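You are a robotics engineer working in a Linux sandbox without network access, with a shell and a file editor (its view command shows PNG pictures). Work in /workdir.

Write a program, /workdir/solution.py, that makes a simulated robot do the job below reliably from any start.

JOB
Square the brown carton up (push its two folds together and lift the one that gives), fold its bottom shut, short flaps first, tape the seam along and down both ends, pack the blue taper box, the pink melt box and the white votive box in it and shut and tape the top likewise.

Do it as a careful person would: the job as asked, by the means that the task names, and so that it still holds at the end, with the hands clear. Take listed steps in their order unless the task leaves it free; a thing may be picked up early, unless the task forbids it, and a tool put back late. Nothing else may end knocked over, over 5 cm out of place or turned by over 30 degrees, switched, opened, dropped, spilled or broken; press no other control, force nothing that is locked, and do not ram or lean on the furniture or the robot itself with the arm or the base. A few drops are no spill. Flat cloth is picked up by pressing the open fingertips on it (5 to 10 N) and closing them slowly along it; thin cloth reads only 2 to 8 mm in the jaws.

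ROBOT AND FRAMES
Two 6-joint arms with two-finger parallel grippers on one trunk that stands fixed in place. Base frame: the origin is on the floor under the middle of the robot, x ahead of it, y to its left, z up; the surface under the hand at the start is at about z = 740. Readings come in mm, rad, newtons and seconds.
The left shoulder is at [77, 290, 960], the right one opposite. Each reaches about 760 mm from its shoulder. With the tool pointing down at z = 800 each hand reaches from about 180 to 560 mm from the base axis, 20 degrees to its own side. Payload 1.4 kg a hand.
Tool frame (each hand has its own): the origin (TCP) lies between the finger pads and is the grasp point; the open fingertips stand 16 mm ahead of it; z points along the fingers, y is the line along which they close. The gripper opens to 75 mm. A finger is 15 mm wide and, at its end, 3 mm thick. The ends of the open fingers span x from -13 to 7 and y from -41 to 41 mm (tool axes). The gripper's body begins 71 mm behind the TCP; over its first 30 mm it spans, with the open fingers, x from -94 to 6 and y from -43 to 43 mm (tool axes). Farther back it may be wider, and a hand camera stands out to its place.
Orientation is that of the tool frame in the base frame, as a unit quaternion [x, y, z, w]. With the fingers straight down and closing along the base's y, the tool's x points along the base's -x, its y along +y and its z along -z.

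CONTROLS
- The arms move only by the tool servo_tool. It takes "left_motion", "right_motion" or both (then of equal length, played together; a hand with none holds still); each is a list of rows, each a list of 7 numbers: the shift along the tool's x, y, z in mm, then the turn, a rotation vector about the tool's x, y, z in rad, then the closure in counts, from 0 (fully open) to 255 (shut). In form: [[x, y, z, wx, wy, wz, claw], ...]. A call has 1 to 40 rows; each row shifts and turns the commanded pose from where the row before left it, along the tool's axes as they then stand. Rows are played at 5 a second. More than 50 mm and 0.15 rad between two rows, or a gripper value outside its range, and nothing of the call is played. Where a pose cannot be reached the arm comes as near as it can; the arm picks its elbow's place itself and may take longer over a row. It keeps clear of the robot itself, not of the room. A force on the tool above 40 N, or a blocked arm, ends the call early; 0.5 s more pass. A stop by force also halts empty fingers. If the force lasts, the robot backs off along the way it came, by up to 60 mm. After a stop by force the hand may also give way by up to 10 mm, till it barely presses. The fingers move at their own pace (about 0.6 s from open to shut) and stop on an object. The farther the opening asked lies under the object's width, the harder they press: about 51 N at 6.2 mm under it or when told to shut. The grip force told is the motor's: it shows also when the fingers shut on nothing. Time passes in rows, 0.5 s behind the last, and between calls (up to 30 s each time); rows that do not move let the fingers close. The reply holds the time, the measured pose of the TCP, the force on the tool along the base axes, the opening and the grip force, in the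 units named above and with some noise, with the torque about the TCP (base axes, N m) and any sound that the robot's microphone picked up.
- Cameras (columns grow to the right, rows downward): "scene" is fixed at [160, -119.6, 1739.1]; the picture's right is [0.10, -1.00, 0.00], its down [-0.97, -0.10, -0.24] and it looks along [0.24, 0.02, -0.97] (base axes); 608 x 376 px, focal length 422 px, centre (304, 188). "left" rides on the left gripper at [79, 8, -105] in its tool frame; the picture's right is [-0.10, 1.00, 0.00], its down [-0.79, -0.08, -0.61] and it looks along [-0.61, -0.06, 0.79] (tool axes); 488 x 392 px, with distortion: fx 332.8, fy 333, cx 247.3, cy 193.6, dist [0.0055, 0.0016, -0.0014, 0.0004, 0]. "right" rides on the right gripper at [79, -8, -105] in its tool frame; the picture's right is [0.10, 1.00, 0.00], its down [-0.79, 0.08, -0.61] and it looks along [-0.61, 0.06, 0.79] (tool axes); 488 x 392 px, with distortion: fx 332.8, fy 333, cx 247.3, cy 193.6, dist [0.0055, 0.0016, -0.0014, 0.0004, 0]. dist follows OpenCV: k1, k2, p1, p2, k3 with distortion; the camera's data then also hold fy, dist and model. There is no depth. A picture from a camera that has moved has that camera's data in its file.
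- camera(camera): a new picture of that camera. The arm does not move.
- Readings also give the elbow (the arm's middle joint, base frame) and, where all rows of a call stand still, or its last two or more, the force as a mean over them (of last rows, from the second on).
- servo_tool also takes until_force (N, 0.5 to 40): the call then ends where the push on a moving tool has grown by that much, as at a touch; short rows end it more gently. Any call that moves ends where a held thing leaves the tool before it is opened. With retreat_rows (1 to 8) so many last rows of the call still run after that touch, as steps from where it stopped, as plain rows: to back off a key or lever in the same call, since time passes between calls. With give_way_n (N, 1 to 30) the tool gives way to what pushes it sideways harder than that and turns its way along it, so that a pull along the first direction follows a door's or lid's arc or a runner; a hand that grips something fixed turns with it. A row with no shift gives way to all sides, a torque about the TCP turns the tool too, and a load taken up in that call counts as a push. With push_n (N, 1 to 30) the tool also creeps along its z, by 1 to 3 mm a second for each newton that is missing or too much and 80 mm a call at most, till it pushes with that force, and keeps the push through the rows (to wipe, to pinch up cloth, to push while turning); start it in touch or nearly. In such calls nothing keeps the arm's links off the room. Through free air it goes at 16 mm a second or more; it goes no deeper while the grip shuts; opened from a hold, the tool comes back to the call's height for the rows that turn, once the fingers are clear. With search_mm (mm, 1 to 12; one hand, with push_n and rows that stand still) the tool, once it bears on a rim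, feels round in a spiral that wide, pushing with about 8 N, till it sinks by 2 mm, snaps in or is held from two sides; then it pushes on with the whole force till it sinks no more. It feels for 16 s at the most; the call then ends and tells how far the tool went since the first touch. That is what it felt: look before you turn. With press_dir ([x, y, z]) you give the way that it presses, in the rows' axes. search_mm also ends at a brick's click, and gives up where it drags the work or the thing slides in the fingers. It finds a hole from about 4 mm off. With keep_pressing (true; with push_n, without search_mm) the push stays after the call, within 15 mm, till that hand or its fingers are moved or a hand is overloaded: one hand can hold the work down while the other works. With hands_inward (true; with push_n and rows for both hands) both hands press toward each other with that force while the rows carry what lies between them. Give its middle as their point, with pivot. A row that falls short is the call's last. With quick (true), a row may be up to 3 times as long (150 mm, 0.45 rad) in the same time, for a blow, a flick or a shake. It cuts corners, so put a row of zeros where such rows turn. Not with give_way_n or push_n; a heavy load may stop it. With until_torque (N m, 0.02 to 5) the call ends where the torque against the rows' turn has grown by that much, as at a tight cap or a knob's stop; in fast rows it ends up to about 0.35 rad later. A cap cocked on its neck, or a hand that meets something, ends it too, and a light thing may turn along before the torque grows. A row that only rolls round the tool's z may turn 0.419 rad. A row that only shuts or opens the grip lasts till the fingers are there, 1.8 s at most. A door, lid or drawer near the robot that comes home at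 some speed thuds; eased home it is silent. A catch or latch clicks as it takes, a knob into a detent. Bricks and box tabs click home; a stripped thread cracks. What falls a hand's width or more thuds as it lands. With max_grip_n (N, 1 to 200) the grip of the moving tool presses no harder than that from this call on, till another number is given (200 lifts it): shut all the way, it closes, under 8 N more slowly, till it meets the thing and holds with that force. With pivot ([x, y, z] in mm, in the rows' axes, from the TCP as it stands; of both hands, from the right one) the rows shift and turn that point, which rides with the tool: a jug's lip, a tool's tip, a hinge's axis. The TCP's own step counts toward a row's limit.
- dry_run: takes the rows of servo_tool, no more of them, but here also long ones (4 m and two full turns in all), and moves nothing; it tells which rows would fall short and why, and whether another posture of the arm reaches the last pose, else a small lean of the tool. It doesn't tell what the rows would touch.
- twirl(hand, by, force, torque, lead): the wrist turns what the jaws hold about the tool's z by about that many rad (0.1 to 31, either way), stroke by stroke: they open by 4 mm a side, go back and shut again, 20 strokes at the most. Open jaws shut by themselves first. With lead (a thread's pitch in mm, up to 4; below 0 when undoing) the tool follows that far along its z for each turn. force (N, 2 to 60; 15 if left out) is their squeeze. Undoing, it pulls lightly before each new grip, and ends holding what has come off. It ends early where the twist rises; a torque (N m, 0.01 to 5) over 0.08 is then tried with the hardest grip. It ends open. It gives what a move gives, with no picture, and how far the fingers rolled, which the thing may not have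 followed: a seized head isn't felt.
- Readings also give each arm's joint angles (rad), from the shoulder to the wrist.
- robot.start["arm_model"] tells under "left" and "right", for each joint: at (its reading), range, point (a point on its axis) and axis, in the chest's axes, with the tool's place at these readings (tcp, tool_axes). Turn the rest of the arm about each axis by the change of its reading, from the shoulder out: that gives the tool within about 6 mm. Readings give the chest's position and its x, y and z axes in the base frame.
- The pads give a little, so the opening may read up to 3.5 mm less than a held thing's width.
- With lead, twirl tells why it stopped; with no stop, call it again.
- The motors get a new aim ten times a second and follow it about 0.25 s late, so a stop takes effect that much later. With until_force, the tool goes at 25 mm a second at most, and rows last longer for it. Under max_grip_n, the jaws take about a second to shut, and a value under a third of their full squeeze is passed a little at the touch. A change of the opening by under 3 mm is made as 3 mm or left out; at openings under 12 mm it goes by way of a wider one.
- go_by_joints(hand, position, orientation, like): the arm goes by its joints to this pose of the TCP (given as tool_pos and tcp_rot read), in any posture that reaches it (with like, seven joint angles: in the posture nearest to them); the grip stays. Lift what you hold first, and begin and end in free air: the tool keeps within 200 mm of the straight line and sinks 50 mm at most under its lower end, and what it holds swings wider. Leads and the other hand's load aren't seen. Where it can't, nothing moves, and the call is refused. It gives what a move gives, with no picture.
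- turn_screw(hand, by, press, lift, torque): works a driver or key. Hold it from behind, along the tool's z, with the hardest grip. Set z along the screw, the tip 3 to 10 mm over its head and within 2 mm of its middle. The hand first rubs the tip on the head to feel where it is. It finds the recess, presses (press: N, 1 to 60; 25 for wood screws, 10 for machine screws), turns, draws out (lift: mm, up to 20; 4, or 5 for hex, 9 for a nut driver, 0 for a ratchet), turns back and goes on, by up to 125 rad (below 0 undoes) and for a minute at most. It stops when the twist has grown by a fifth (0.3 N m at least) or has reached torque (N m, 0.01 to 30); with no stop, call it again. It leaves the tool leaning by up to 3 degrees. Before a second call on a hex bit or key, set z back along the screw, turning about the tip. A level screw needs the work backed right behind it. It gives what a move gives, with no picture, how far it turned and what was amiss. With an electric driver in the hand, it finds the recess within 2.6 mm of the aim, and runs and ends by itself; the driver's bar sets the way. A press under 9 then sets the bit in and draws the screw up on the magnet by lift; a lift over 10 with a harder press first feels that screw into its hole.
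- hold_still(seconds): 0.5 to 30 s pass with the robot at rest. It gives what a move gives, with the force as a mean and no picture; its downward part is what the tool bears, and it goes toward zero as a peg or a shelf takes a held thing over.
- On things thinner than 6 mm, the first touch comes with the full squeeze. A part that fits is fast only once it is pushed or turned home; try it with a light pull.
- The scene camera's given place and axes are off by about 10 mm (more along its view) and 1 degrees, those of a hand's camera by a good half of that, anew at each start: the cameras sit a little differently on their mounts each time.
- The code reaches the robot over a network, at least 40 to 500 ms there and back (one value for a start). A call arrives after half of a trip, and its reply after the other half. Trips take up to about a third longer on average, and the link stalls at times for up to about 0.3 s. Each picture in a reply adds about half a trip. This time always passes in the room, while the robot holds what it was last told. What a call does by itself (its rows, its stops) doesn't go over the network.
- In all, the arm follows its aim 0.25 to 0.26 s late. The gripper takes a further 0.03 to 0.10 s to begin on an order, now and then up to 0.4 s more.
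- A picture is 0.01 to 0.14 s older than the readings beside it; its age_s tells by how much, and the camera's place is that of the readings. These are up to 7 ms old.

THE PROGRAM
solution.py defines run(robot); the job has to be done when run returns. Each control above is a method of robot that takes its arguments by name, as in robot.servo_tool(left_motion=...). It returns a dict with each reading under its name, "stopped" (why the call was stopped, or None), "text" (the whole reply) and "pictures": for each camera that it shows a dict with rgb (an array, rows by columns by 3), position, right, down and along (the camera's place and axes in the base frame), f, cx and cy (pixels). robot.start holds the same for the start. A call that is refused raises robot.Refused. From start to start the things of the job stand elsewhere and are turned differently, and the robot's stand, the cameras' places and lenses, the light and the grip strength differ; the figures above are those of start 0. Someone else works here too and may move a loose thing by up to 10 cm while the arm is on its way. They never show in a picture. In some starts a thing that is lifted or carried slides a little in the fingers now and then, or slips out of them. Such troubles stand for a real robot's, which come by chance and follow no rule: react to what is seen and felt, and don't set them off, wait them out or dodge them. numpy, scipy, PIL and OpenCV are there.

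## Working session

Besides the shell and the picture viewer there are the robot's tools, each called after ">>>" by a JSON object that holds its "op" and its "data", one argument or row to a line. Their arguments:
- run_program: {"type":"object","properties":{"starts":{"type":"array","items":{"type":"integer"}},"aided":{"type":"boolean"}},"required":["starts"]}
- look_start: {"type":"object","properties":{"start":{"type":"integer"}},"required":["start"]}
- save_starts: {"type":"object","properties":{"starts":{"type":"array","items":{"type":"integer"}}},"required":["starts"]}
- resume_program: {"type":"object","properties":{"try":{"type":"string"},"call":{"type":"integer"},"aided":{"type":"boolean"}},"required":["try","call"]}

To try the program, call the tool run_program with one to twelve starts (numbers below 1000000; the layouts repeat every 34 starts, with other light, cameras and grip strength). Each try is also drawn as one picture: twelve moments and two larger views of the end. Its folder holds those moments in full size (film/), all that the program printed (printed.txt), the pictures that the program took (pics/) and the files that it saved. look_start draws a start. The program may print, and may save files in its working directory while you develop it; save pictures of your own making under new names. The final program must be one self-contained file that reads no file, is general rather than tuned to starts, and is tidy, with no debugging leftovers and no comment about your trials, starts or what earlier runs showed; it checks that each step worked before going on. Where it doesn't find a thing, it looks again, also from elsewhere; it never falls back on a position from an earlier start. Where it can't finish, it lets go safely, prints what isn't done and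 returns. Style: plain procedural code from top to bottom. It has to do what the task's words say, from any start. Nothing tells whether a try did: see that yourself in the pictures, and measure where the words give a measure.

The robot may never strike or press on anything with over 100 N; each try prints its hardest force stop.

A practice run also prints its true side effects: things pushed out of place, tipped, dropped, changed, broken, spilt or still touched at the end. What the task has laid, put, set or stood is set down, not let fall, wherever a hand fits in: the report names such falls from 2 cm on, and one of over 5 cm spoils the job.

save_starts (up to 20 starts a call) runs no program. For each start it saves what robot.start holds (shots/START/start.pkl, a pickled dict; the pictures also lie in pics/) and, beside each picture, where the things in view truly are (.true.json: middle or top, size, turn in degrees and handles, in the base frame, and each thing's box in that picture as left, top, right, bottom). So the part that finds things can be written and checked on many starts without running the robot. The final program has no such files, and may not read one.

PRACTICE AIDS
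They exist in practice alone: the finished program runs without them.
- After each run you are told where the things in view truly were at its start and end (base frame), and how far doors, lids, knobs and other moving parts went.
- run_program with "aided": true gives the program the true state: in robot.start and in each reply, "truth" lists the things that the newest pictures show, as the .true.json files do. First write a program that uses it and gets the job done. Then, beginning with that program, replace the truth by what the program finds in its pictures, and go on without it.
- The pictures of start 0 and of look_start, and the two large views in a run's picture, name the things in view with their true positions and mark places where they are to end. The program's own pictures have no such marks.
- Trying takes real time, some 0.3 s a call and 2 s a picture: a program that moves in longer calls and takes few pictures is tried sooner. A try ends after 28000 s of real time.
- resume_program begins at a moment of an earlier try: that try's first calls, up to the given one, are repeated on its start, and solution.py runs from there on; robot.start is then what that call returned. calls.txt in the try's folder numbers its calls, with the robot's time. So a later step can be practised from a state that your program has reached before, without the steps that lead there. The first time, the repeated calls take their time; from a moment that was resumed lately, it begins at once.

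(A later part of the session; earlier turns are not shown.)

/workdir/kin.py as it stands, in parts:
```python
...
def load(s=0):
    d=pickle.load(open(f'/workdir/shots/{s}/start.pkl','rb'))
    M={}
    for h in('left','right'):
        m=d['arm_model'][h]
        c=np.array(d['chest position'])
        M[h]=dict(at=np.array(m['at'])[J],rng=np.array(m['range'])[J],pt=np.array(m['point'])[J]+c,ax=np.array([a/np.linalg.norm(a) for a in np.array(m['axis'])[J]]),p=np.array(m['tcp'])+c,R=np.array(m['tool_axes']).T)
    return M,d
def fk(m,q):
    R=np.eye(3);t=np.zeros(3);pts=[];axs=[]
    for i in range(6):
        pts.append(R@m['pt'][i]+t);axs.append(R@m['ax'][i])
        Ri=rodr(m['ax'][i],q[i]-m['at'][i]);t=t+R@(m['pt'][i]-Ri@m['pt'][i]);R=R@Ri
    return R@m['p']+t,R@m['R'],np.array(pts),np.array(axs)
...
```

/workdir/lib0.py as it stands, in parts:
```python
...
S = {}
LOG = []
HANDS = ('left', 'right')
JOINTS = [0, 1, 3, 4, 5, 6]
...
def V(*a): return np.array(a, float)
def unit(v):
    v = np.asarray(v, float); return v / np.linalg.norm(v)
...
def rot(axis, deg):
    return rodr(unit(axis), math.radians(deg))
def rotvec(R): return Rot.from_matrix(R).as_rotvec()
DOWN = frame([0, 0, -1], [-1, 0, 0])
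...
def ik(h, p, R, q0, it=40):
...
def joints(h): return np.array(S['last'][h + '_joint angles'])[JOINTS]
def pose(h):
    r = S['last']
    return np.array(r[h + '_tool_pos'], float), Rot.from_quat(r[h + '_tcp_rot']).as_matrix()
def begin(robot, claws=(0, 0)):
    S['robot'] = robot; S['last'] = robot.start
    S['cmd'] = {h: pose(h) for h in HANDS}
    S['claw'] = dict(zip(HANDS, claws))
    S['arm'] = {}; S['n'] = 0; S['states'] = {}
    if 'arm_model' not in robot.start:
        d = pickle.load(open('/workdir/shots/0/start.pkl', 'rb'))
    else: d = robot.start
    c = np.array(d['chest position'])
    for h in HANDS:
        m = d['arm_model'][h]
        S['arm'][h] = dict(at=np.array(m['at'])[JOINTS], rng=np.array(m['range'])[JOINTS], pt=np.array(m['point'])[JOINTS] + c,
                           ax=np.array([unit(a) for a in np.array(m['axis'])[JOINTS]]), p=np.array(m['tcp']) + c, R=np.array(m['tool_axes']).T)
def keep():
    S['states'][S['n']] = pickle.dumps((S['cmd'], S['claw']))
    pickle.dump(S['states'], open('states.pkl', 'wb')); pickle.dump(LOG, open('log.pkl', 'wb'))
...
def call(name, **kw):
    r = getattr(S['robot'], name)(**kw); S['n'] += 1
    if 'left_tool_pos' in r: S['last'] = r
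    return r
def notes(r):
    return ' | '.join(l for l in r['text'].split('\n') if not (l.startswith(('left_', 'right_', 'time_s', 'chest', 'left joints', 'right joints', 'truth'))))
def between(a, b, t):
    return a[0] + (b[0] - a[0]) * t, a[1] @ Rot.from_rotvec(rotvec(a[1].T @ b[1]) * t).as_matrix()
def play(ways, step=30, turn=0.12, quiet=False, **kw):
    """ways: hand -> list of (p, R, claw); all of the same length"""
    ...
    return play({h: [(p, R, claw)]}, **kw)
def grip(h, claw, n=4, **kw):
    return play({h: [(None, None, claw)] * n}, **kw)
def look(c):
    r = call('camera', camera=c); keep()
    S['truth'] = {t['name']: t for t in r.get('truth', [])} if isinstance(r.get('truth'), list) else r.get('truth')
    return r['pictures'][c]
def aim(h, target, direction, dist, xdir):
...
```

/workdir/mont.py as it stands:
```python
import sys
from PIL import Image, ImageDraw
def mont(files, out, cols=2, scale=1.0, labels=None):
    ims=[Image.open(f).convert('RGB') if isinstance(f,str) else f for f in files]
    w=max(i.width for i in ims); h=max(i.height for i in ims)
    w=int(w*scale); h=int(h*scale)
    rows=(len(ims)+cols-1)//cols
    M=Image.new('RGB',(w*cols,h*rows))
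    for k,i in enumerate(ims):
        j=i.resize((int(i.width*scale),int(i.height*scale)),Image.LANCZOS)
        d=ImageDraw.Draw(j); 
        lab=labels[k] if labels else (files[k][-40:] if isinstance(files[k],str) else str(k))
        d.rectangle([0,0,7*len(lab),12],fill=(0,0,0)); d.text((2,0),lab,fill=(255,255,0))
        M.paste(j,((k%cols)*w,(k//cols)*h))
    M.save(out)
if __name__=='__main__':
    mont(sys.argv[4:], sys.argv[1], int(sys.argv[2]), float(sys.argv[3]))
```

View /workdir/view/m.png

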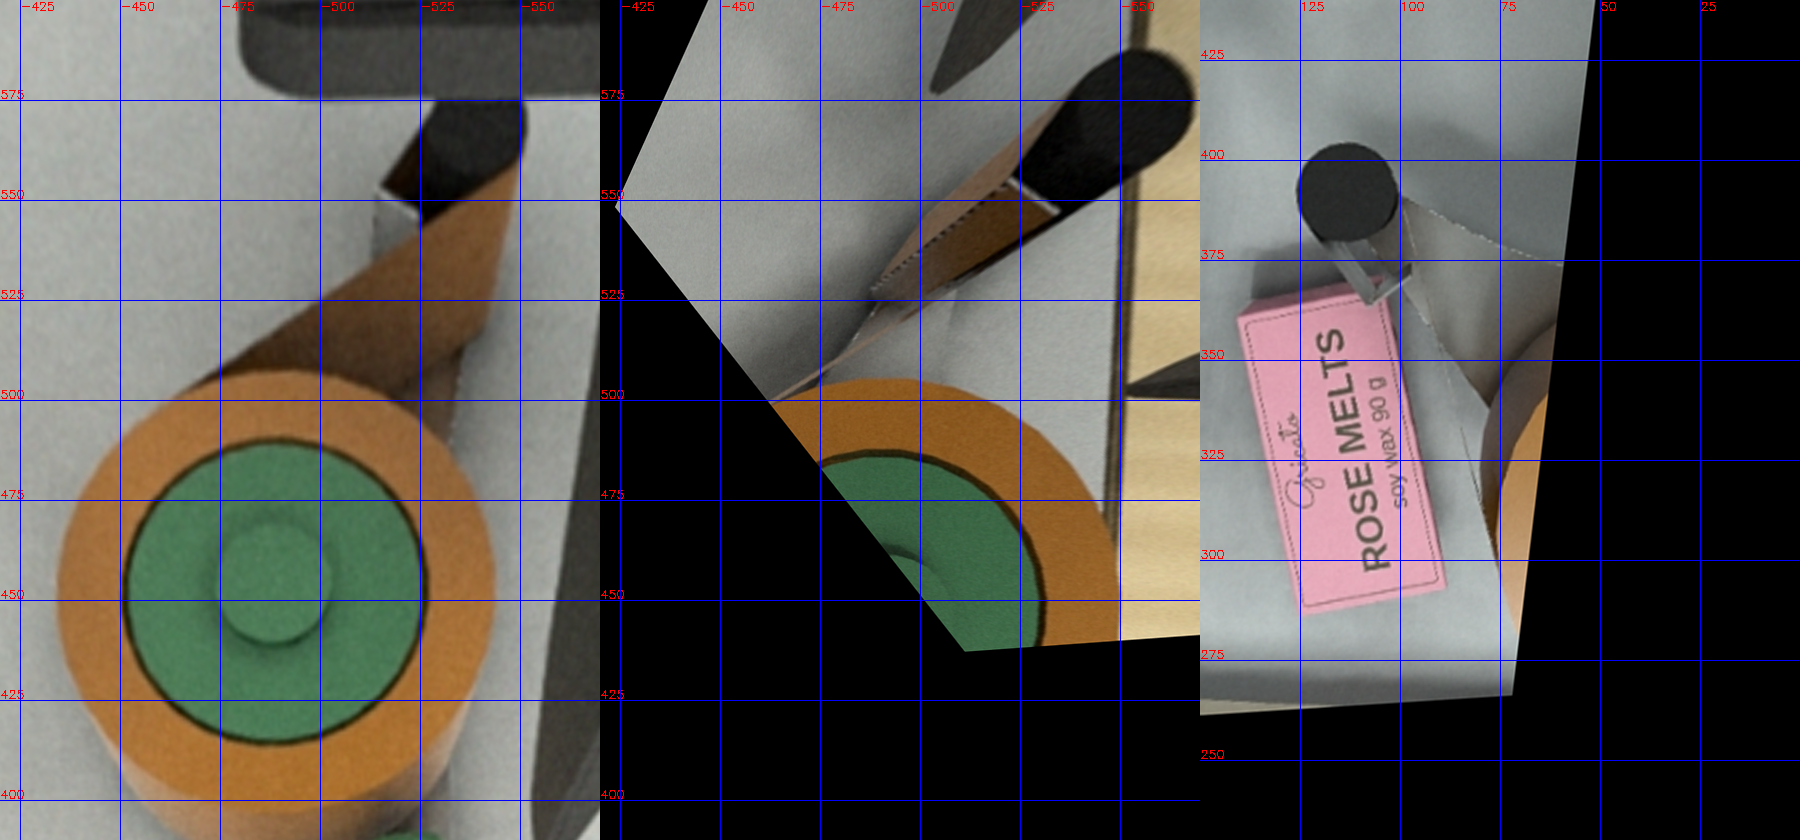

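```bash
cd /workdir
cat > body.py <<'EOF'
def run(robot):
    begin(robot)
    rng = np.random.default_rng(1)
    ways = {}
    play({'left': [([300, 300, 980], DOWN)], 'right': [([300, -300, 980], DOWN)]}, quiet=True)
    for k in range(70):
        for h, s in (('left', 1), ('right', -1)):
            while True:
                p0, R0 = S['cmd'][h]
                p = V(rng.uniform(230, 480), s * rng.uniform(170, 380), rng.uniform(880, 1080))
                R = rot(Y, rng.uniform(-70, 15)) @ rot(X, rng.uniform(-25, 25)) @ rot(Z, rng.uniform(-50, 50)) @ DOWN
                if k % 2: p, R = between((p0, R0), (p, R), 0.25)
                q = joints(h); ok = True
                for t in np.linspace(0, 1, 8):
                    q, e = ik(h, *between((p0, R0), (p, R), t), q)
                    ok &= e < 0.5 and np.abs(q[3]) < 1.45
                if ok: break
            ways[h] = [(p, R)]
        r = play(ways, quiet=True, step=[30, 12][k % 2], turn=[0.12, 0.05][k % 2])
        if notes(r): print(k, notes(r))
        r = call('hold_still', seconds=1.0)
        for l in LOG[-2:]:
            h = l['h']; l['q2'] = joints(h); l['F2'] = r[h + '_ft_force']; l['M2'] = r[h + '_moment']; l['pose'] = pose(h)
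    keep()
EOF
cat lib0.py body.py > solution.py
```

```text
(no output)
```

>>> {"op": "run_program", "data": {
  "starts": [0,1]
}}

```text
start 0: the program ran to its end; ended at 282 s after 141 calls; force stops 0; side effects: none; picture: runs/007_start0/film.png
truly, at the start (base frame, mm): brown carton middle [378.0, -105.0, 742.0], turned -90.0 degrees; blue taper box middle [374.0, 208.0, 753.0], turned 2.0 degrees; brown carton inside top [333.0, -105.0, 818.0], turned -90.0 degrees; pink melt box middle [308.0, 113.0, 757.0], turned 13.0 degrees; white votive box middle [562.0, 83.0, 760.0], turned 116.0 degrees; brown carton left bottom flap middle [293.0, -75.0, 748.0], turned to 0.0 degrees (shut 90.0, open 0.0); brown carton front bottom flap middle [289.0, -105.0, 742.0], turned to 0.0 degrees (shut 90.0, open 0.0); brown carton left wall middle [378.0, -75.0, 748.0], turned to 2.0 degrees (shut 90.0, open 0.0); brown carton back bottom flap middle [289.0, -255.0, 751.0], turned to 0.0 degrees (shut 90.0, open 0.0); purple wax rosette middle [348.0, 286.0, 766.0], turned 132.0 degrees; brown carton back wall middle [378.0, -255.0, 751.0], turned to 178.0 degrees (shut 90.0, open 0.0); brown carton left top flap middle [463.0, -75.0, 748.0], turned to 0.0 degrees (shut 90.0, open 0.0); teal wax rosette middle [408.0, 286.0, 766.0], turned -154.0 degrees; brown carton front top flap middle [467.0, -105.0, 742.0], turned to 0.0 degrees (shut 90.0, open 0.0); brown carton back top flap middle [467.0, -255.0, 751.0], turned to 0.0 degrees (shut 90.0, open 0.0); pink wax bloom middle [348.0, 344.0, 766.0], turned 95.0 degrees
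truly, at the end (base frame, mm): brown carton middle [378.0, -105.0, 742.0], turned -90.0 degrees; blue taper box middle [374.0, 208.0, 753.0], turned 2.0 degrees; brown carton inside top [333.0, -105.0, 818.0], turned -90.0 degrees; pink melt box middle [308.0, 113.0, 757.0], turned 13.0 degrees; white votive box middle [562.0, 83.0, 760.0], turned 116.0 degrees; brown carton back top flap middle [467.0, -255.0, 751.0], turned to 0.0 degrees (shut 90.0, open 0.0); brown carton back wall middle [378.0, -255.0, 751.0], turned to 178.0 degrees (shut 90.0, open 0.0); purple wax rosette middle [348.0, 286.0, 766.0], turned 132.0 degrees; pink wax bloom middle [348.0, 344.0, 766.0], turned 95.0 degrees; teal wax rosette middle [408.0, 286.0, 766.0], turned -154.0 degrees; tall wax cactus middle [468.0, 315.0, 782.0], turned -117.0 degrees; plant board middle [408.0, 315.0, 750.0], turned -90.0 degrees; brown carton back bottom flap middle [289.0, -255.0, 751.0], turned to 0.0 degrees (shut 90.0, open 0.0); brown carton front top flap middle [467.0, -105.0, 742.0], turned to 0.0 degrees (shut 90.0, open 0.0); brown carton left top flap middle [463.0, -75.0, 748.0], turned to 0.0 degrees (shut 90.0, open 0.0); brown carton left wall middle [378.0, -75.0, 748.0], turned to 2.0 degrees (shut 90.0, open 0.0)
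truly, parts that move: brown carton left bottom flap turns from 90 (shut) to 0 (open) degrees: 0 at the start, 0 to 0 on the way, 0 at the end; brown carton front bottom flap turns from 90 (shut) to 0 (open) degrees: 0 at the start, 0 to 0 on the way, 0 at the end; brown carton left wall turns from 90 (shut) to 0 (open) degrees: 2 at the start, 2 to 2 on the way, 2 at the end; brown carton back bottom flap turns from 90 (shut) to 0 (open) degrees: 0 at the start, 0 to 0 on the way, 0 at the end; brown carton back wall turns from 90 (shut) to 0 (open) degrees: 178 at the start, 178 to 178 on the way, 178 at the end; brown carton left top flap turns from 90 (shut) to 0 (open) degrees: 0 at the start, 0 to 0 on the way, 0 at the end; brown carton front top flap turns from 90 (shut) to 0 (open) degrees: 0 at the start, 0 to 0 on the way, 0 at the end; brown carton back top flap turns from 90 (shut) to 0 (open) degrees: 0 at the start, 0 to 0 on the way, 0 at the end
60 left hand out of reach, approached as far as the arm can: row 4 (row 4: the arm would meet the robot's body; short by 7.0 mm and 0.07 rad)
64 left hand out of reach, approached as far as the arm can: row 14 (row 14: joint 4 at its end (1 is at the shoulder); short by 5.0 mm and 0.052 rad)

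start 1: the program ran to its end; ended at 271 s after 141 calls; force stops 0; side effects: none; picture: runs/007_start1/film.png
truly, at the start (base frame, mm): brown carton middle [354.0, -190.0, 742.0], turned -69.0 degrees; blue taper box middle [305.0, 115.0, 753.0], turned -13.0 degrees; brown carton inside top [312.0, -206.0, 818.0], turned -69.0 degrees; pink melt box middle [280.0, -3.0, 757.0], turned 1.0 degrees; white votive box middle [475.0, 58.0, 760.0], turned -121.0 degrees; pink wax bloom middle [348.0, 294.0, 766.0], turned 95.0 degrees; purple wax rosette middle [348.0, 236.0, 766.0], turned 132.0 degrees; concrete candle trough middle [428.0, 490.0, 763.0], turned -90.0 degrees; brown carton left bottom flap middle [263.0, -192.0, 748.0], turned to 0.0 degrees (shut 90.0, open 0.0); brown carton front bottom flap middle [271.0, -221.0, 742.0], turned to 0.0 degrees (shut 90.0, open 0.0); teal wax rosette middle [408.0, 236.0, 766.0], turned -154.0 degrees; brown carton left wall middle [343.0, -162.0, 748.0], turned to 2.0 degrees (shut 90.0, open 0.0); plant board middle [408.0, 265.0, 750.0], turned -90.0 degrees; tall wax cactus middle [468.0, 265.0, 782.0], turned -117.0 degrees; brown carton back bottom flap middle [324.0, -362.0, 751.0], turned to 0.0 degrees (shut 90.0, open 0.0); brown carton back wall middle [407.0, -330.0, 751.0], turned to 178.0 degrees (shut 90.0, open 0.0)
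truly, at the end (base frame, mm): brown carton middle [354.0, -190.0, 742.0], turned -69.0 degrees; blue taper box middle [305.0, 115.0, 753.0], turned -13.0 degrees; brown carton inside top [312.0, -206.0, 818.0], turned -69.0 degrees; pink melt box middle [280.0, -3.0, 757.0], turned 1.0 degrees; white votive box middle [475.0, 58.0, 760.0], turned -121.0 degrees; brown carton back top flap middle [490.0, -298.0, 751.0], turned to 0.0 degrees (shut 90.0, open 0.0); pink wax bloom middle [348.0, 294.0, 766.0], turned 95.0 degrees; brown carton back wall middle [407.0, -330.0, 751.0], turned to 178.0 degrees (shut 90.0, open 0.0); brown carton front top flap middle [437.0, -158.0, 742.0], turned to 0.0 degrees (shut 90.0, open 0.0); purple wax rosette middle [348.0, 236.0, 766.0], turned 132.0 degrees; brown carton left top flap middle [422.0, -131.0, 748.0], turned to 0.0 degrees (shut 90.0, open 0.0); brown carton left wall middle [343.0, -162.0, 748.0], turned to 2.0 degrees (shut 90.0, open 0.0); teal wax rosette middle [408.0, 236.0, 766.0], turned -154.0 degrees; tall wax cactus middle [468.0, 265.0, 782.0], turned -117.0 degrees; plant board middle [408.0, 265.0, 750.0], turned -90.0 degrees; brown carton back bottom flap middle [324.0, -362.0, 751.0], turned to 0.0 degrees (shut 90.0, open 0.0)
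truly, parts that move: brown carton left bottom flap turns from 90 (shut) to 0 (open) degrees: 0 at the start, 0 to 0 on the way, 0 at the end; brown carton front bottom flap turns from 90 (shut) to 0 (open) degrees: 0 at the start, 0 to 0 on the way, 0 at the end; brown carton left wall turns from 90 (shut) to 0 (open) degrees: 2 at the start, 2 to 2 on the way, 2 at the end; brown carton back bottom flap turns from 90 (shut) to 0 (open) degrees: 0 at the start, 0 to 0 on the way, 0 at the end; brown carton back wall turns from 90 (shut) to 0 (open) degrees: 178 at the start, 178 to 178 on the way, 178 at the end; brown carton back top flap turns from 90 (shut) to 0 (open) degrees: 0 at the start, 0 to 0 on the way, 0 at the end; brown carton front top flap turns from 90 (shut) to 0 (open) degrees: 0 at the start, 0 to 0 on the way, 0 at the end; brown carton left top flap turns from 90 (shut) to 0 (open) degrees: 0 at the start, 0 to 0 on the way, 0 at the end
60 left hand out of reach, approached as far as the arm can: row 4 (row 4: the arm would meet the robot's body; short by 8.0 mm and 0.07 rad)
64 left hand out of reach, approached as far as the arm can: row 14 (row 14: joint 4 at its end (1 is at the shoulder); short by 9.0 mm and 0.087 rad)
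```

```bash
cd /workdir; cat > an1.py <<'EOF'
import pickle,numpy as np,sys
from kin import *
from PIL import Image,ImageDraw
im=Image.new('RGB',(1500,1000),'white');D=ImageDraw.Draw(im)
for si,s in enumerate((0,1)):
    M,d=load(s)
    L=pickle.load(open(f'runs/007_start{s}/log.pkl','rb'))
    for hi,h in enumerate(M):
        ls=[l for l in L if l['h']==h and 'q2' in l and l['n']<120]
        E=np.array([l['q2']-l['qs'][-1] for l in ls]);E1=np.array([l['q']-l['qs'][-1] for l in ls])
        dq=np.array([l['qs'][-1]-l['qs'][max(-len(l['qs']),-4)] for l in ls])
        T=[];fe=[]
        for l in ls:
            p,R,pts,axs=fk(M[h],l['q2']);Jm=np.vstack([np.cross(axs,p-pts).T/1000,axs.T])
            T.append(Jm.T@np.r_[l['F2'],l['M2']]);fe.append(np.r_[l['pose'][0]-p,np.degrees(Rot.from_matrix(l['pose'][1]@R.T).as_rotvec())])
        T=np.array(T)
        print(s,h,'fk err',np.abs(fe).max(0),'settle',np.degrees(np.abs(E-E1).mean(0)))
        for j in range(6):
            big=np.abs(dq[:,j])>0.05
            A=np.c_[np.sign(dq[big,j]),np.ones(big.sum())];c,res,_,_=np.linalg.lstsq(A,E[big,j],rcond=None)
            k=np.polyfit(E[:,j],T[:,j],1)
            print('  j',j+1,'lag %.2f bias %.2f sd %.2f'%(np.degrees(-c[0]),np.degrees(c[1]),np.degrees(np.std(E[big,j]-A@c))),'kp %.1f off %.2f sd %.2f'%(k[0],k[1],np.std(T[:,j]-np.polyval(k,E[:,j]))))
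            x0,y0=125+250*j,125+250*(2*si+hi)
            D.line([x0-120,y0,x0+120,y0],fill='gray');D.line([x0,y0-120,x0,y0+120],fill='gray')
            for n,(a,b) in enumerate(zip(np.degrees(dq[:,j]),np.degrees(E[:,j]))):
                x=x0+np.clip(a*8,-120,120);y=y0-b*30;D.ellipse([x-2,y-2,x+2,y+2],fill='red' if n%2 else 'blue')
im.save('view/m.png')
EOF
python3 an1.py
```

```text
0 left fk err [0.59 0.45 0.78 0.13 0.22 0.17] settle [0.05 0.06 0.09 0.51 0.31 0.49]
  j 1 lag 0.36 bias -0.17 sd 0.29 kp 30.2 off 0.00 sd 0.27
  j 2 lag 1.02 bias 0.22 sd 0.33 kp -7.3 off 0.12 sd 0.50
  j 3 lag 0.99 bias 0.04 sd 0.31 kp 67.9 off 0.10 sd 0.59
  j 4 lag 1.22 bias 0.26 sd 0.35 kp -17.9 off 0.08 sd 0.71
  j 5 lag 0.91 bias -0.19 sd 0.21 kp -3.2 off 0.03 sd 0.17
  j 6 lag 0.78 bias -0.13 sd 0.26 kp 5.2 off 0.02 sd 0.08
0 right fk err [0.5  0.53 0.7  0.13 0.13 0.15] settle [0.05 0.06 0.09 0.45 0.36 0.45]
  j 1 lag 0.48 bias 0.12 sd 0.39 kp 20.2 off -0.03 sd 0.34
  j 2 lag 0.94 bias -0.01 sd 0.42 kp -12.8 off 0.12 sd 0.47
  j 3 lag 1.08 bias 0.15 sd 0.31 kp 70.3 off 0.00 sd 0.40
  j 4 lag 1.22 bias 0.13 sd 0.37 kp -16.5 off 0.13 sd 0.76
  j 5 lag 0.93 bias -0.01 sd 0.34 kp -2.7 off 0.01 sd 0.20
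  j 6 lag 0.88 bias 0.29 sd 0.33 kp 2.3 off -0.03 sd 0.09
1 left fk err [0.51 0.59 1.1  0.17 0.16 0.16] settle [0.05 0.04 0.06 0.49 0.34 0.54]
  j 1 lag 0.29 bias -0.14 sd 0.19 kp 36.7 off 0.12 sd 0.26
  j 2 lag 0.88 bias 0.22 sd 0.32 kp -6.8 off 0.10 sd 0.51
  j 3 lag 1.08 bias -0.03 sd 0.24 kp 66.1 off 0.23 sd 0.44
  j 4 lag 1.27 bias 0.42 sd 0.31 kp -16.5 off 0.17 sd 0.67
  j 5 lag 1.17 bias -0.15 sd 0.25 kp -1.3 off -0.01 sd 0.18
  j 6 lag 0.94 bias -0.15 sd 0.16 kp 4.8 off 0.02 sd 0.08
1 right fk err [0.45 0.63 0.98 0.16 0.17 0.18] settle [0.05 0.05 0.1  0.52 0.33 0.44]
  j 1 lag 0.46 bias 0.17 sd 0.30 kp 23.6 off -0.02 sd 0.30
  j 2 lag 1.06 bias -0.00 sd 0.37 kp -14.3 off 0.11 sd 0.44
  j 3 lag 1.16 bias 0.17 sd 0.25 kp 69.8 off -0.11 sd 0.38
  j 4 lag 1.27 bias -0.05 sd 0.28 kp -16.2 off 0.03 sd 0.82
  j 5 lag 1.14 bias 0.13 sd 0.31 kp -1.1 off 0.00 sd 0.21
  j 6 lag 0.64 bias 0.23 sd 0.20 kp 3.2 off -0.02 sd 0.09
```

View /workdir/view/m.png

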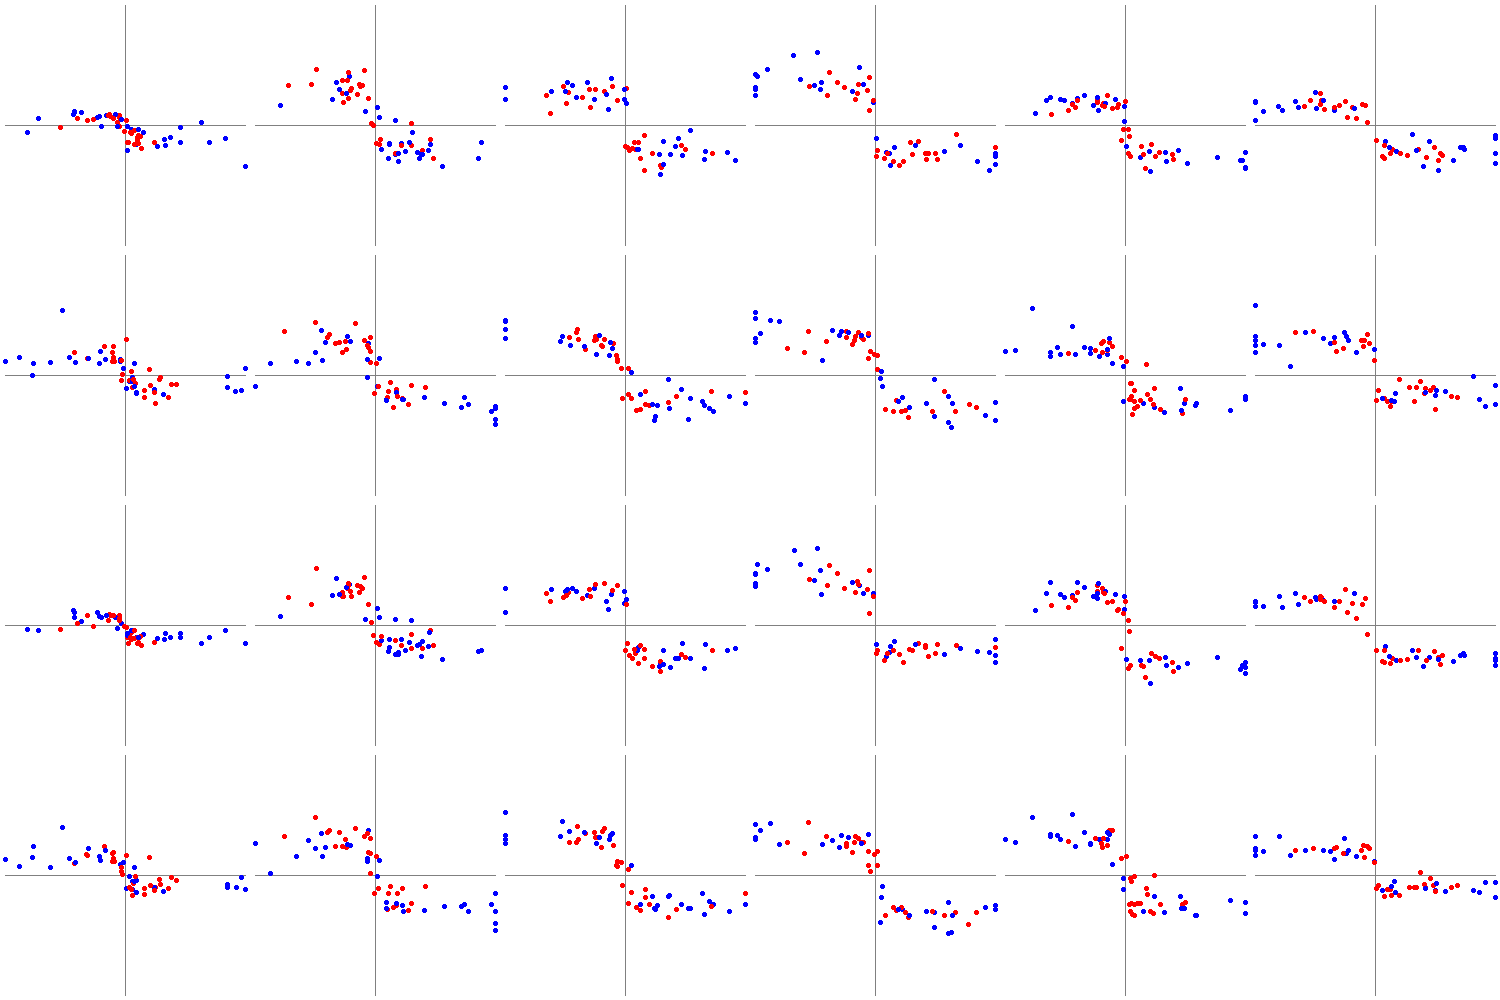

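```bash
cd /workdir; python3 - <<'EOF'
s=open('lib0.py').read()
a=s.index("def begin(robot"); b=s.index("def grip(")
new='''LAG = np.radians([0.4, 1.0, 1.05, 1.3, 1.0, 0.85])
STIFF = np.array([80, 80, 80, 10, 10, 10.0])
def begin(robot, run=None, n=0):
    S['robot'] = robot; S['last'] = robot.start
    S['arm'] = {}; S['n'] = n; S['states'] = {}
    if run:
        old = pickle.load(open('/workdir/runs/%s/states.pkl' % run, 'rb'))
        S['arm'] = old['arm']; S['states'] = {k: v for k, v in old['states'].items() if k <= n}
        S['hand'], S['mem'] = pickle.loads(S['states'][max(S['states'])])
        if 'left_tool_pos' not in S['last']: call('hold_still', seconds=0.5)
        return
    d = robot.start
    c = np.array(d['chest position']); S['hand'] = {}; S['mem'] = {}
    for h in HANDS:
        m = d['arm_model'][h]
        S['arm'][h] = dict(at=np.array(m['at'])[JOINTS], rng=np.array(m['range'])[JOINTS], pt=np.array(m['point'])[JOINTS] + c,
                           ax=np.array([unit(a) for a in np.array(m['axis'])[JOINTS]]), p=np.array(m['tcp']) + c, R=np.array(m['tool_axes']).T)
        S['hand'][h] = dict(side=np.zeros(6), claw=0, load=None)
        resync(h)
def keep():
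    S['states'][S['n']] = pickle.dumps((S['hand'], S['mem']))
    pickle.dump(dict(states=S['states'], arm=S['arm']), open('states.pkl', 'wb')); pickle.dump(LOG, open('log.pkl', 'wb'))
def call(name, **kw):
    r = getattr(S['robot'], name)(**kw); S['n'] += 1
    if 'left_tool_pos' in r: S['last'] = r
    if isinstance(r.get('truth'), list): S['truth'] = {t['name']: t for t in r['truth']}
    return r
def notes(r):
    return ' | '.join(l for l in r['text'].split('\\n') if not (l.startswith(('left_', 'right_', 'time_s', 'chest', 'left joints', 'right joints', 'truth'))))
def between(a, b, t):
    return a[0] + (b[0] - a[0]) * t, a[1] @ Rot.from_rotvec(rotvec(a[1].T @ b[1]) * t).as_matrix()
def order(h, q, side, force=None):
    """The pose to command so that the soft joints come to q (and the tool pushes with force)."""
    load = S['hand'][h]['load']
    p, R, pts, axs = fk(h, q)
    tau = np.zeros(6)
    if load is not None: tau += np.cross(axs, p + R @ load[1] - pts) @ Z * load[0] / 1000
    if force is not None: tau += np.cross(axs, p + R @ force[1] - pts) @ force[0] / 1000
    rng = S['arm'][h]['rng']
    return fk(h, np.clip(q + LAG * side + tau / STIFF, rng[:, 0] + 0.005, rng[:, 1] - 0.005))[:2]
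def resync(h):
    H = S['hand'][h]
    H['q'] = joints(h); H['goal'] = fk(h, H['q'])[:2]; H['aim'] = order(h, H['q'], H['side'])
def goal(h): return S['hand'][h]['goal']
def spans(a, b, step, turn):
    return max(1, int(math.ceil(max(np.linalg.norm(a[0] - b[0]) / step, np.linalg.norm(rotvec(a[1].T @ b[1])) / turn) - 1e-6)))
def play(ways, step=30, turn=0.11, quiet=False, free=False, rest=0, **kw):
    """ways: hand -> list of (p, R, claw, force); all of the same length"""
    hs = list(ways); seq = {}
    for h in hs:
        H = S['hand'][h]
        if free: resync(h)
        seq[h] = [dict(goal=H['goal'], aim=H['aim'], q=H['q'], side=H['side'], claw=H['claw'])]
    for i in range(len(ways[hs[0]])):
        to = {}
        for h in hs:
            p, R, c, f = (list(ways[h][i]) + [None] * 3)[:4]
            a = seq[h][-1]
            to[h] = (a['goal'][0] if p is None else np.asarray(p, float), a['goal'][1] if R is None else R, a['claw'] if c is None else c, f)
        m = max(spans(seq[h][-1]['goal'], to[h], step, turn) for h in hs)
        frm = {h: seq[h][-1]['goal'] for h in hs}
        for k in range(m):
            nxt = {}
            for h in hs:
                a = seq[h][-1]
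                g = between(frm[h], to[h], (k + 1) / m)
                q, e = ik(h, *g, a['q'])
                if e > 2:
                    print('UNREACHABLE', h, 'way', i, 'row', k, 'of', m, g[0], g[1][:, 2] * 100, 'e %.0f' % e, np.degrees(q)); raise RuntimeError('unreachable')
                side = np.clip(a['side'] + (q - a['q']) / 0.003, -1, 1)
                nxt[h] = dict(goal=g, q=q, side=side, claw=to[h][2], aim=order(h, q, side, to[h][3]))
            parts = max(spans(seq[h][-1]['aim'], nxt[h]['aim'], 48, 0.145) for h in hs)
            for h in hs:
                a = seq[h][-1]
                seq[h] += [dict(nxt[h], aim=between(a['aim'], nxt[h]['aim'], (j + 1) / parts)) for j in range(parts)]
    for h in hs: seq[h] += [seq[h][-1]] * rest
    total = len(seq[hs[0]]) - 1
    for i in range(0, total, 40):
        args = {}
        for h in hs:
            part = seq[h][i:i + 41]
            args[h + '_motion'] = [[*(a['aim'][1].T @ (b['aim'][0] - a['aim'][0])).tolist(), *rotvec(a['aim'][1].T @ b['aim'][1]).tolist(), b['claw']] for a, b in zip(part, part[1:])]
        r = call('servo_tool', **args, **kw)
        short = 'out of reach' in r['text']
        for h in hs:
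            S['hand'][h].update(seq[h][min(i + 40, total)])
            if r['stopped'] or short or 'push_n' in kw or 'give_way_n' in kw: resync(h)
            LOG.append(dict(h=h, qd=seq[h][min(i + 40, total)]['q'], side=S['hand'][h]['side'], q=joints(h), F=r[h + '_ft_force'], M=r[h + '_moment'], stopped=r['stopped'], n=S['n']))
        keep()
        if r['stopped'] or short: break
    if not quiet or notes(r):
        out = '#%d' % S['n']
        for h in hs:
            q, Q = pose(h); p, R = seq[h][-1]['goal']
            out += ' %s %s e%s r%s F%s w%.0f' % (h[0].upper(), ints(p), ints(q - p), ints(np.degrees(rotvec(Q @ R.T))), ints(r[h + '_ft_force']), r[h + '_gripper_width'])
        print(out, notes(r))
    return r
def ints(v): return '(' + ','.join('%d' % round(a) for a in v) + ')'
def move(h, p=None, R=None, claw=None, **kw):
    return play({h: [(p, R, claw)]}, **kw)
def go(ways, tol=2.0, tries=2, **kw):
    """Free-air move that ends on its last poses by the readings."""
    r = play(ways, free=True, rest=1, quiet=True, **kw)
    ends = {h: goal(h) for h in ways}
    for k in range(tries):
        off = {h: [ends[h]] for h in ways if np.linalg.norm(pose(h)[0] - ends[h][0]) > tol or np.linalg.norm(rotvec(pose(h)[1].T @ ends[h][1])) > tol / 100}
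        if not off or notes(r): break
        r = play(off, free=True, rest=1, quiet=True)
    return r
def tip(p, R):
    """Tool pose that puts the fingertips at p."""
    return np.asarray(p, float) - R @ V(-3, 0, 16), R
'''
s=s[:a]+new+s[b:]
s=s.replace("    S['truth'] = {t['name']: t for t in r.get('truth', [])} if isinstance(r.get('truth'), list) else r.get('truth')\n","")
s+='''def state(tag=''):
    T = S.get('truth', {}); out = '   ' + tag
    for k, t in sorted(T.items()):
        if k == 'brown carton': out += ' root%s y%d t%d' % (ints(t['centre']), t['yaw'], t['tilt'])
        elif k.startswith('brown carton') and 'now' in t: out += ' %s=%d' % (''.join(w[0] for w in k.split()[2:]), t['now'])
        elif 'gun' in k: out += ' gun%s y%d t%d' % (ints(t['centre']), t['yaw'], t['tilt'])
        elif 'tape' in k and 'taper' not in k: out += ' ' + str(t)
    print(out)
'''
open('lib0.py','w').write(s)
EOF
cat > body.py <<'EOF'
def run(robot):
    begin(robot)
    RL = rot(X, -20) @ DOWN; RR = rot(X, 35) @ DOWN
    go({'left': [(*tip([378, 25, 850], RL), 255)], 'right': [(*tip([378, -385, 850], RR), 255)]})
    go({'left': [tip([378, 25, 760], RL)], 'right': [tip([378, -385, 760], RR)]})
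    play({'left': [tip([378, 25, 745], RL)], 'right': [tip([378, -385, 745], RR)]}, step=8)
    play({'left': [tip([378, 22, 738], RL)], 'right': [tip([378, -382, 738], RR)]}, step=8)
    look('left'); look('right'); state()
    for d in (0, 5, 10):
        play({'left': [tip([378, 3 - d, 738], RL)], 'right': [tip([378, -363 + d, 738], RR)]}, step=5)
    look('left'); look('right'); state()
    for a in (8, 16, 30, 45, 60, 75, 90):
        t = math.radians(a)
        play({'left': [tip([378, -5, 738], RL)], 'right': [tip([378, -210 - 140 * math.cos(t), 738 + 140 * math.sin(t)], RR)]}, step=8)
        look('scene'); state(str(a))
    look('left'); look('right')
    play({'left': [tip([378, 15, 745], RL)], 'right': [tip([378, -330, 900], RR)]}, step=10)
    look('scene'); state()
    call('hold_still', seconds=10)
    look('scene'); state()
EOF
cat lib0.py body.py > solution.py
```

```text
(no output)
```

>>> {"op": "run_program", "data": {
  "starts": [0],
  "aided": true
}}

```text
start 0: the program ran to its end; ended at 42 s after 35 calls; force stops 0; side effects: none; picture: runs/008_start0/film.png
truly, at the start (base frame, mm): brown carton middle [378.0, -105.0, 742.0], turned -90.0 degrees; blue taper box middle [374.0, 208.0, 753.0], turned 2.0 degrees; brown carton inside top [333.0, -105.0, 818.0], turned -90.0 degrees; pink melt box middle [308.0, 113.0, 757.0], turned 13.0 degrees; white votive box middle [562.0, 83.0, 760.0], turned 116.0 degrees; brown carton left bottom flap middle [293.0, -75.0, 748.0], turned to 0.0 degrees (shut 90.0, open 0.0); brown carton front bottom flap middle [289.0, -105.0, 742.0], turned to 0.0 degrees (shut 90.0, open 0.0); brown carton left wall middle [378.0, -75.0, 748.0], turned to 2.0 degrees (shut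 90.0, open 0.0); brown carton back bottom flap middle [289.0, -255.0, 751.0], turned to 0.0 degrees (shut 90.0, open 0.0); purple wax rosette middle [348.0, 286.0, 766.0], turned 132.0 degrees; brown carton back wall middle [378.0, -255.0, 751.0], turned to 178.0 degrees (shut 90.0, open 0.0); brown carton left top flap middle [463.0, -75.0, 748.0], turned to 0.0 degrees (shut 90.0, open 0.0); teal wax rosette middle [408.0, 286.0, 766.0], turned -154.0 degrees; brown carton front top flap middle [467.0, -105.0, 742.0], turned to 0.0 degrees (shut 90.0, open 0.0); brown carton back top flap middle [467.0, -255.0, 751.0], turned to 0.0 degrees (shut 90.0, open 0.0); pink wax bloom middle [348.0, 344.0, 766.0], turned 95.0 degrees
truly, at the end (base frame, mm): brown carton middle [376.0, -98.0, 742.0], turned -89.0 degrees; blue taper box middle [374.0, 208.0, 753.0], turned 2.0 degrees; brown carton inside top [331.0, -99.0, 818.0], turned -89.0 degrees; pink melt box middle [308.0, 113.0, 757.0], turned 13.0 degrees; white votive box middle [562.0, 83.0, 760.0], turned 116.0 degrees; brown carton left wall middle [375.0, -68.0, 748.0], turned to 2.0 degrees (shut 90.0, open 0.0); brown carton left bottom flap middle [290.0, -70.0, 748.0], turned to 0.0 degrees (shut 90.0, open 0.0); brown carton left top flap middle [460.0, -66.0, 748.0], turned to 0.0 degrees (shut 90.0, open 0.0); brown carton front bottom flap middle [287.0, -100.0, 742.0], turned to -0.0 degrees (shut 90.0, open 0.0); brown carton front top flap middle [464.0, -96.0, 742.0], turned to -0.0 degrees (shut 90.0, open 0.0); brown carton right wall middle [379.0, -278.0, 744.0], turned to 2.0 degrees (shut 90.0, open 0.0); brown carton back wall middle [379.0, -248.0, 751.0], turned to 178.0 degrees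 (shut 90.0, open 0.0); brown carton right top flap middle [464.0, -276.0, 744.0], turned to -0.0 degrees (shut 90.0, open 0.0); brown carton back bottom flap middle [290.0, -250.0, 751.0], turned to 0.0 degrees (shut 90.0, open 0.0); brown carton back top flap middle [467.0, -246.0, 751.0], turned to 0.0 degrees (shut 90.0, open 0.0); green tape gun middle [413.0, -487.0, 769.0], turned 6.0 degrees
truly, parts that move: brown carton left bottom flap turns from 90 (shut) to 0 (open) degrees: 0 at the start, 0 to 0 on the way, 0 at the end; brown carton front bottom flap turns from 90 (shut) to 0 (open) degrees: 0 at the start, 0 to 0 on the way, -0 at the end; brown carton left wall turns from 90 (shut) to 0 (open) degrees: 2 at the start, 2 to 2 on the way, 2 at the end; brown carton back bottom flap turns from 90 (shut) to 0 (open) degrees: 0 at the start, 0 to 0 on the way, 0 at the end; brown carton back wall turns from 90 (shut) to 0 (open) degrees: 178 at the start, 178 to 178 on the way, 178 at the end; brown carton left top flap turns from 90 (shut) to 0 (open) degrees: 0 at the start, 0 to 0 on the way, 0 at the end; brown carton front top flap turns from 90 (shut) to 0 (open) degrees: 0 at the start, 0 to 0 on the way, -0 at the end; brown carton back top flap turns from 90 (shut) to 0 (open) degrees: 0 at the start, 0 to 0 on the way, 0 at the end
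58) e(-3,6,10) r(2,0,-1) F(-1,1,6) w0 
#8 L (375,27,753) e(-4,3,3) r(0,1,0) F(-4,5,5) w0 R (375,-391,751) e(-2,8,14) r(3,0,-1) F(-1,-1,6) w0 
    root(378,-105,742) y-90 t0 bbf=0 btf=0 bw=178 fbf=0 ftf=0 lbf=0 ltf=0 lw=2 rbf=0 rw=2 gun(411,-489,772) y6 t9
#11 L (375,8,753) e(-4,13,3) r(2,1,0) F(-5,6,5) w0 R (375,-372,751) e(0,2,9) r(2,-1,-1) F(1,-4,4) w0 
#12 L (375,3,753) e(-4,12,3) r(2,1,0) F(-4,5,4) w0 R (375,-367,751) e(1,-2,8) r(2,-1,-1) F(1,-5,4) w0 
#13 L (375,-2,753) e(-4,13,3) r(2,1,0) F(-4,6,4) w0 R (375,-362,751) e(3,-1,7) r(1,-1,-1) F(4,-4,2) w0 
    root(376,-98,745) y-89 t2 bbf=0 btf=0 bw=178 fbf=0 lbf=0 ltf=0 lw=2 rbf=0 rw=2 gun(413,-483,772) y5 t9
#16 L (375,0,753) e(-4,12,3) r(2,1,0) F(-1,1,5) w0 R (375,-358,771) e(-4,3,-5) r(2,1,0) F(4,-3,-2) w0 
   8 root(376,-98,745) y-89 t2 bbf=0 btf=0 bw=178 fbf=0 ftf=0 lbf=0 ltf=0 lw=2 rbf=0 rw=2 gun(413,-487,769) y6 t0
#18 L (375,0,753) e(-4,12,3) r(2,1,0) F(-1,2,4) w0 R (375,-354,790) e(-6,5,-7) r(2,2,0) F(4,-4,-2) w0 
   16 root(376,-98,745) y-89 t2 bbf=0 btf=0 bw=178 fbf=0 ftf=0 lbf=0 ltf=0 lw=2 rbf=0 rw=2 gun(413,-487,769) y6 t0
#20 L (375,0,753) e(-4,12,3) r(2,1,0) F(0,2,4) w0 R (375,-340,821) e(-6,3,-6) r(1,1,0) F(4,-2,-3) w0 
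   30 root(376,-98,745) y-89 t2 bbf=0 btf=0 bw=178 fbf=0 ftf=0 lbf=0 ltf=0 lw=2 rbf=0 rw=2 gun(413,-487,769) y6 t0
#22 L (375,0,753) e(-4,12,3) r(2,1,0) F(0,1,4) w0 R (375,-318,850) e(-5,3,-7) r(1,2,0) F(4,-4,-2) w0 
   45 root(376,-98,745) y-89 t2 bbf=0 btf=0 bw=178 fbf=0 ftf=0 lbf=0 ltf=0 lw=2 rbf=0 rw=2 gun(413,-487,769) y6 t0
#24 L (375,0,753) e(-4,12,3) r(2,1,0) F(0,2,4) w0 R (375,-289,872) e(-5,2,-5) r(1,2,0) F(4,-2,-1) w0 
   60 root(376,-98,744) y-89 t2 bbf=0 btf=0 bw=178 fbf=0 ftf=0 lbf=0 ltf=0 lw=2 rbf=0 rw=2 gun(413,-487,769) y6 t0
#26 L (375,0,753) e(-4,12,3) r(2,1,0) F(0,1,5) w0 R (375,-255,886) e(-4,3,-6) r(0,1,0) F(6,-2,-1) w0 
   75 root(376,-98,744) y-89 t1 bbf=0 btf=0 bw=178 fbf=0 ftf=0 lbf=0 ltf=0 lw=2 rbf=0 rw=2 gun(413,-487,769) y6 t0
#28 L (375,0,753) e(-4,12,3) r(2,1,0) F(-1,2,5) w0 R (375,-219,891) e(-3,1,-5) r(1,1,0) F(6,-2,0) w0 
   90 root(376,-98,744) y-89 t1 bbf=0 btf=0 bw=178 fbf=0 ftf=0 lbf=0 ltf=0 lw=2 rbf=0 rw=2 gun(413,-487,769) y6 t0
#32 L (375,20,760) e(-5,0,-3) r(-1,1,0) F(4,-4,0) w0 R (375,-339,913) e(-2,1,0) r(0,1,0) F(-4,3,-1) w0 
    root(376,-98,742) y-89 t0 bbf=0 btf=0 bw=178 fbf=0 ftf=0 lbf=0 ltf=0 lw=2 gun(413,-487,769) y6 t0
    root(376,-98,742) y-89 t0 bbf=0 btf=0 bw=178 fbf=0 ftf=0 lbf=0 ltf=0 lw=2 gun(413,-487,769) y6 t0
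```

```bash
cd /workdir; cat > show.py <<'EOF'
import sys,glob
from mont import mont
# show.py run first count [cols] [scale] [filter]
run=glob.glob('runs/%s*'%sys.argv[1])[0]
flt=sys.argv[6] if len(sys.argv)>6 else ''
fs=[f for f in sorted(glob.glob(run+'/pics/*.png')) if not f.split('/')[-1].startswith('000') and any(x in f for x in flt.split(','))]
a=int(sys.argv[2]);n=int(sys.argv[3]); fs=fs[a:][:n]
mont(fs,'view/m.png',int(sys.argv[4]) if len(sys.argv)>4 else 3,float(sys.argv[5]) if len(sys.argv)>5 else 1.0,[f.split('/')[-1] for f in fs])
EOF
python3 show.py 008 0 6 3 0.9
```

```text
(no output)
```

View /workdir/view/m.png

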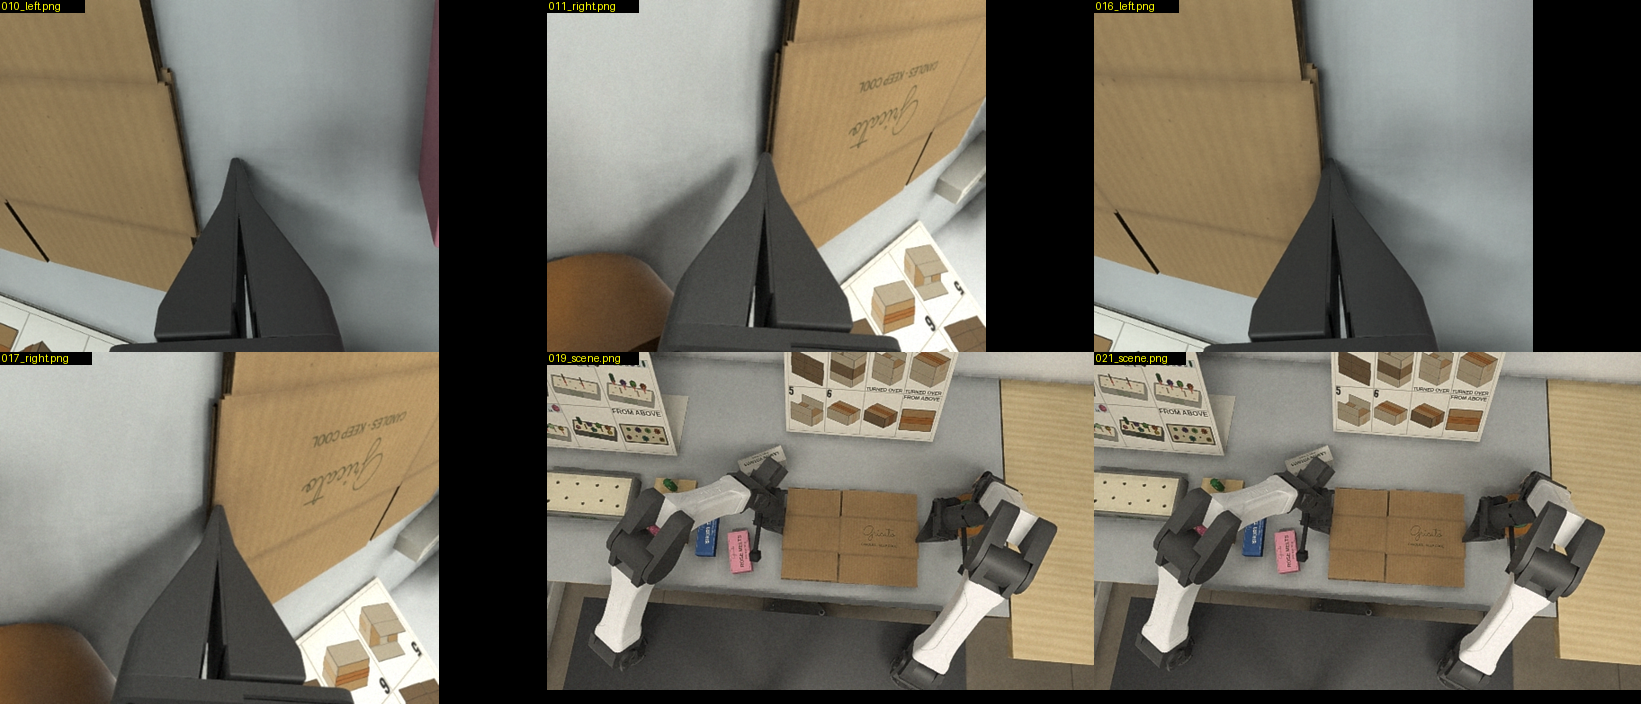

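```bash
cd /workdir; cat > body.py <<'EOF'
TIP = V(-3, 0, 16)
def run(robot):
    begin(robot)
    RL = rot(X, -8) @ DOWN; RR = rot(X, 15) @ DOWN
    go({'left': [(*tip([378, 20, 850], RL), 255)], 'right': [(*tip([378, -380, 850], RR), 255)]})
    go({'left': [tip([378, 20, 755], RL)], 'right': [tip([378, -380, 755], RR)]})
    play({'left': [tip([378, 20, 738], RL)], 'right': [tip([378, -380, 738], RR)]}, step=8)
    def both(l, r, fl, fr, RR=RR):
        play({'left': [(*tip(l, RL), None, (V(*fl), TIP))], 'right': [(*tip(r, RR), None, (V(*fr), TIP))]}, step=6, rest=1)
    for f in (0, 4, 8, 12):
        both([378, 5, 740], [378, -365, 740], [0, -f, -1], [0, f, -1])
    look('left'); look('right'); state()
    for a in (4, 8, 16, 30, 45, 60, 75, 90):
        t = math.radians(a); f = 12 if a < 20 else 4
        both([378, 5, 740], [378, -215 - 148 * math.cos(t), 740 + 140 * math.sin(t)], [0, -f, -1], [0, f, 0])
        look('scene'); state(str(a))
    look('left'); look('right')
    play({'left': [tip([378, 25, 745], RL)], 'right': [tip([378, -330, 900], RR)]}, step=10)
    look('scene'); state()
    call('hold_still', seconds=10)
    look('scene'); state()
EOF
cat lib0.py body.py > solution.py
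```

```text
(no output)
```

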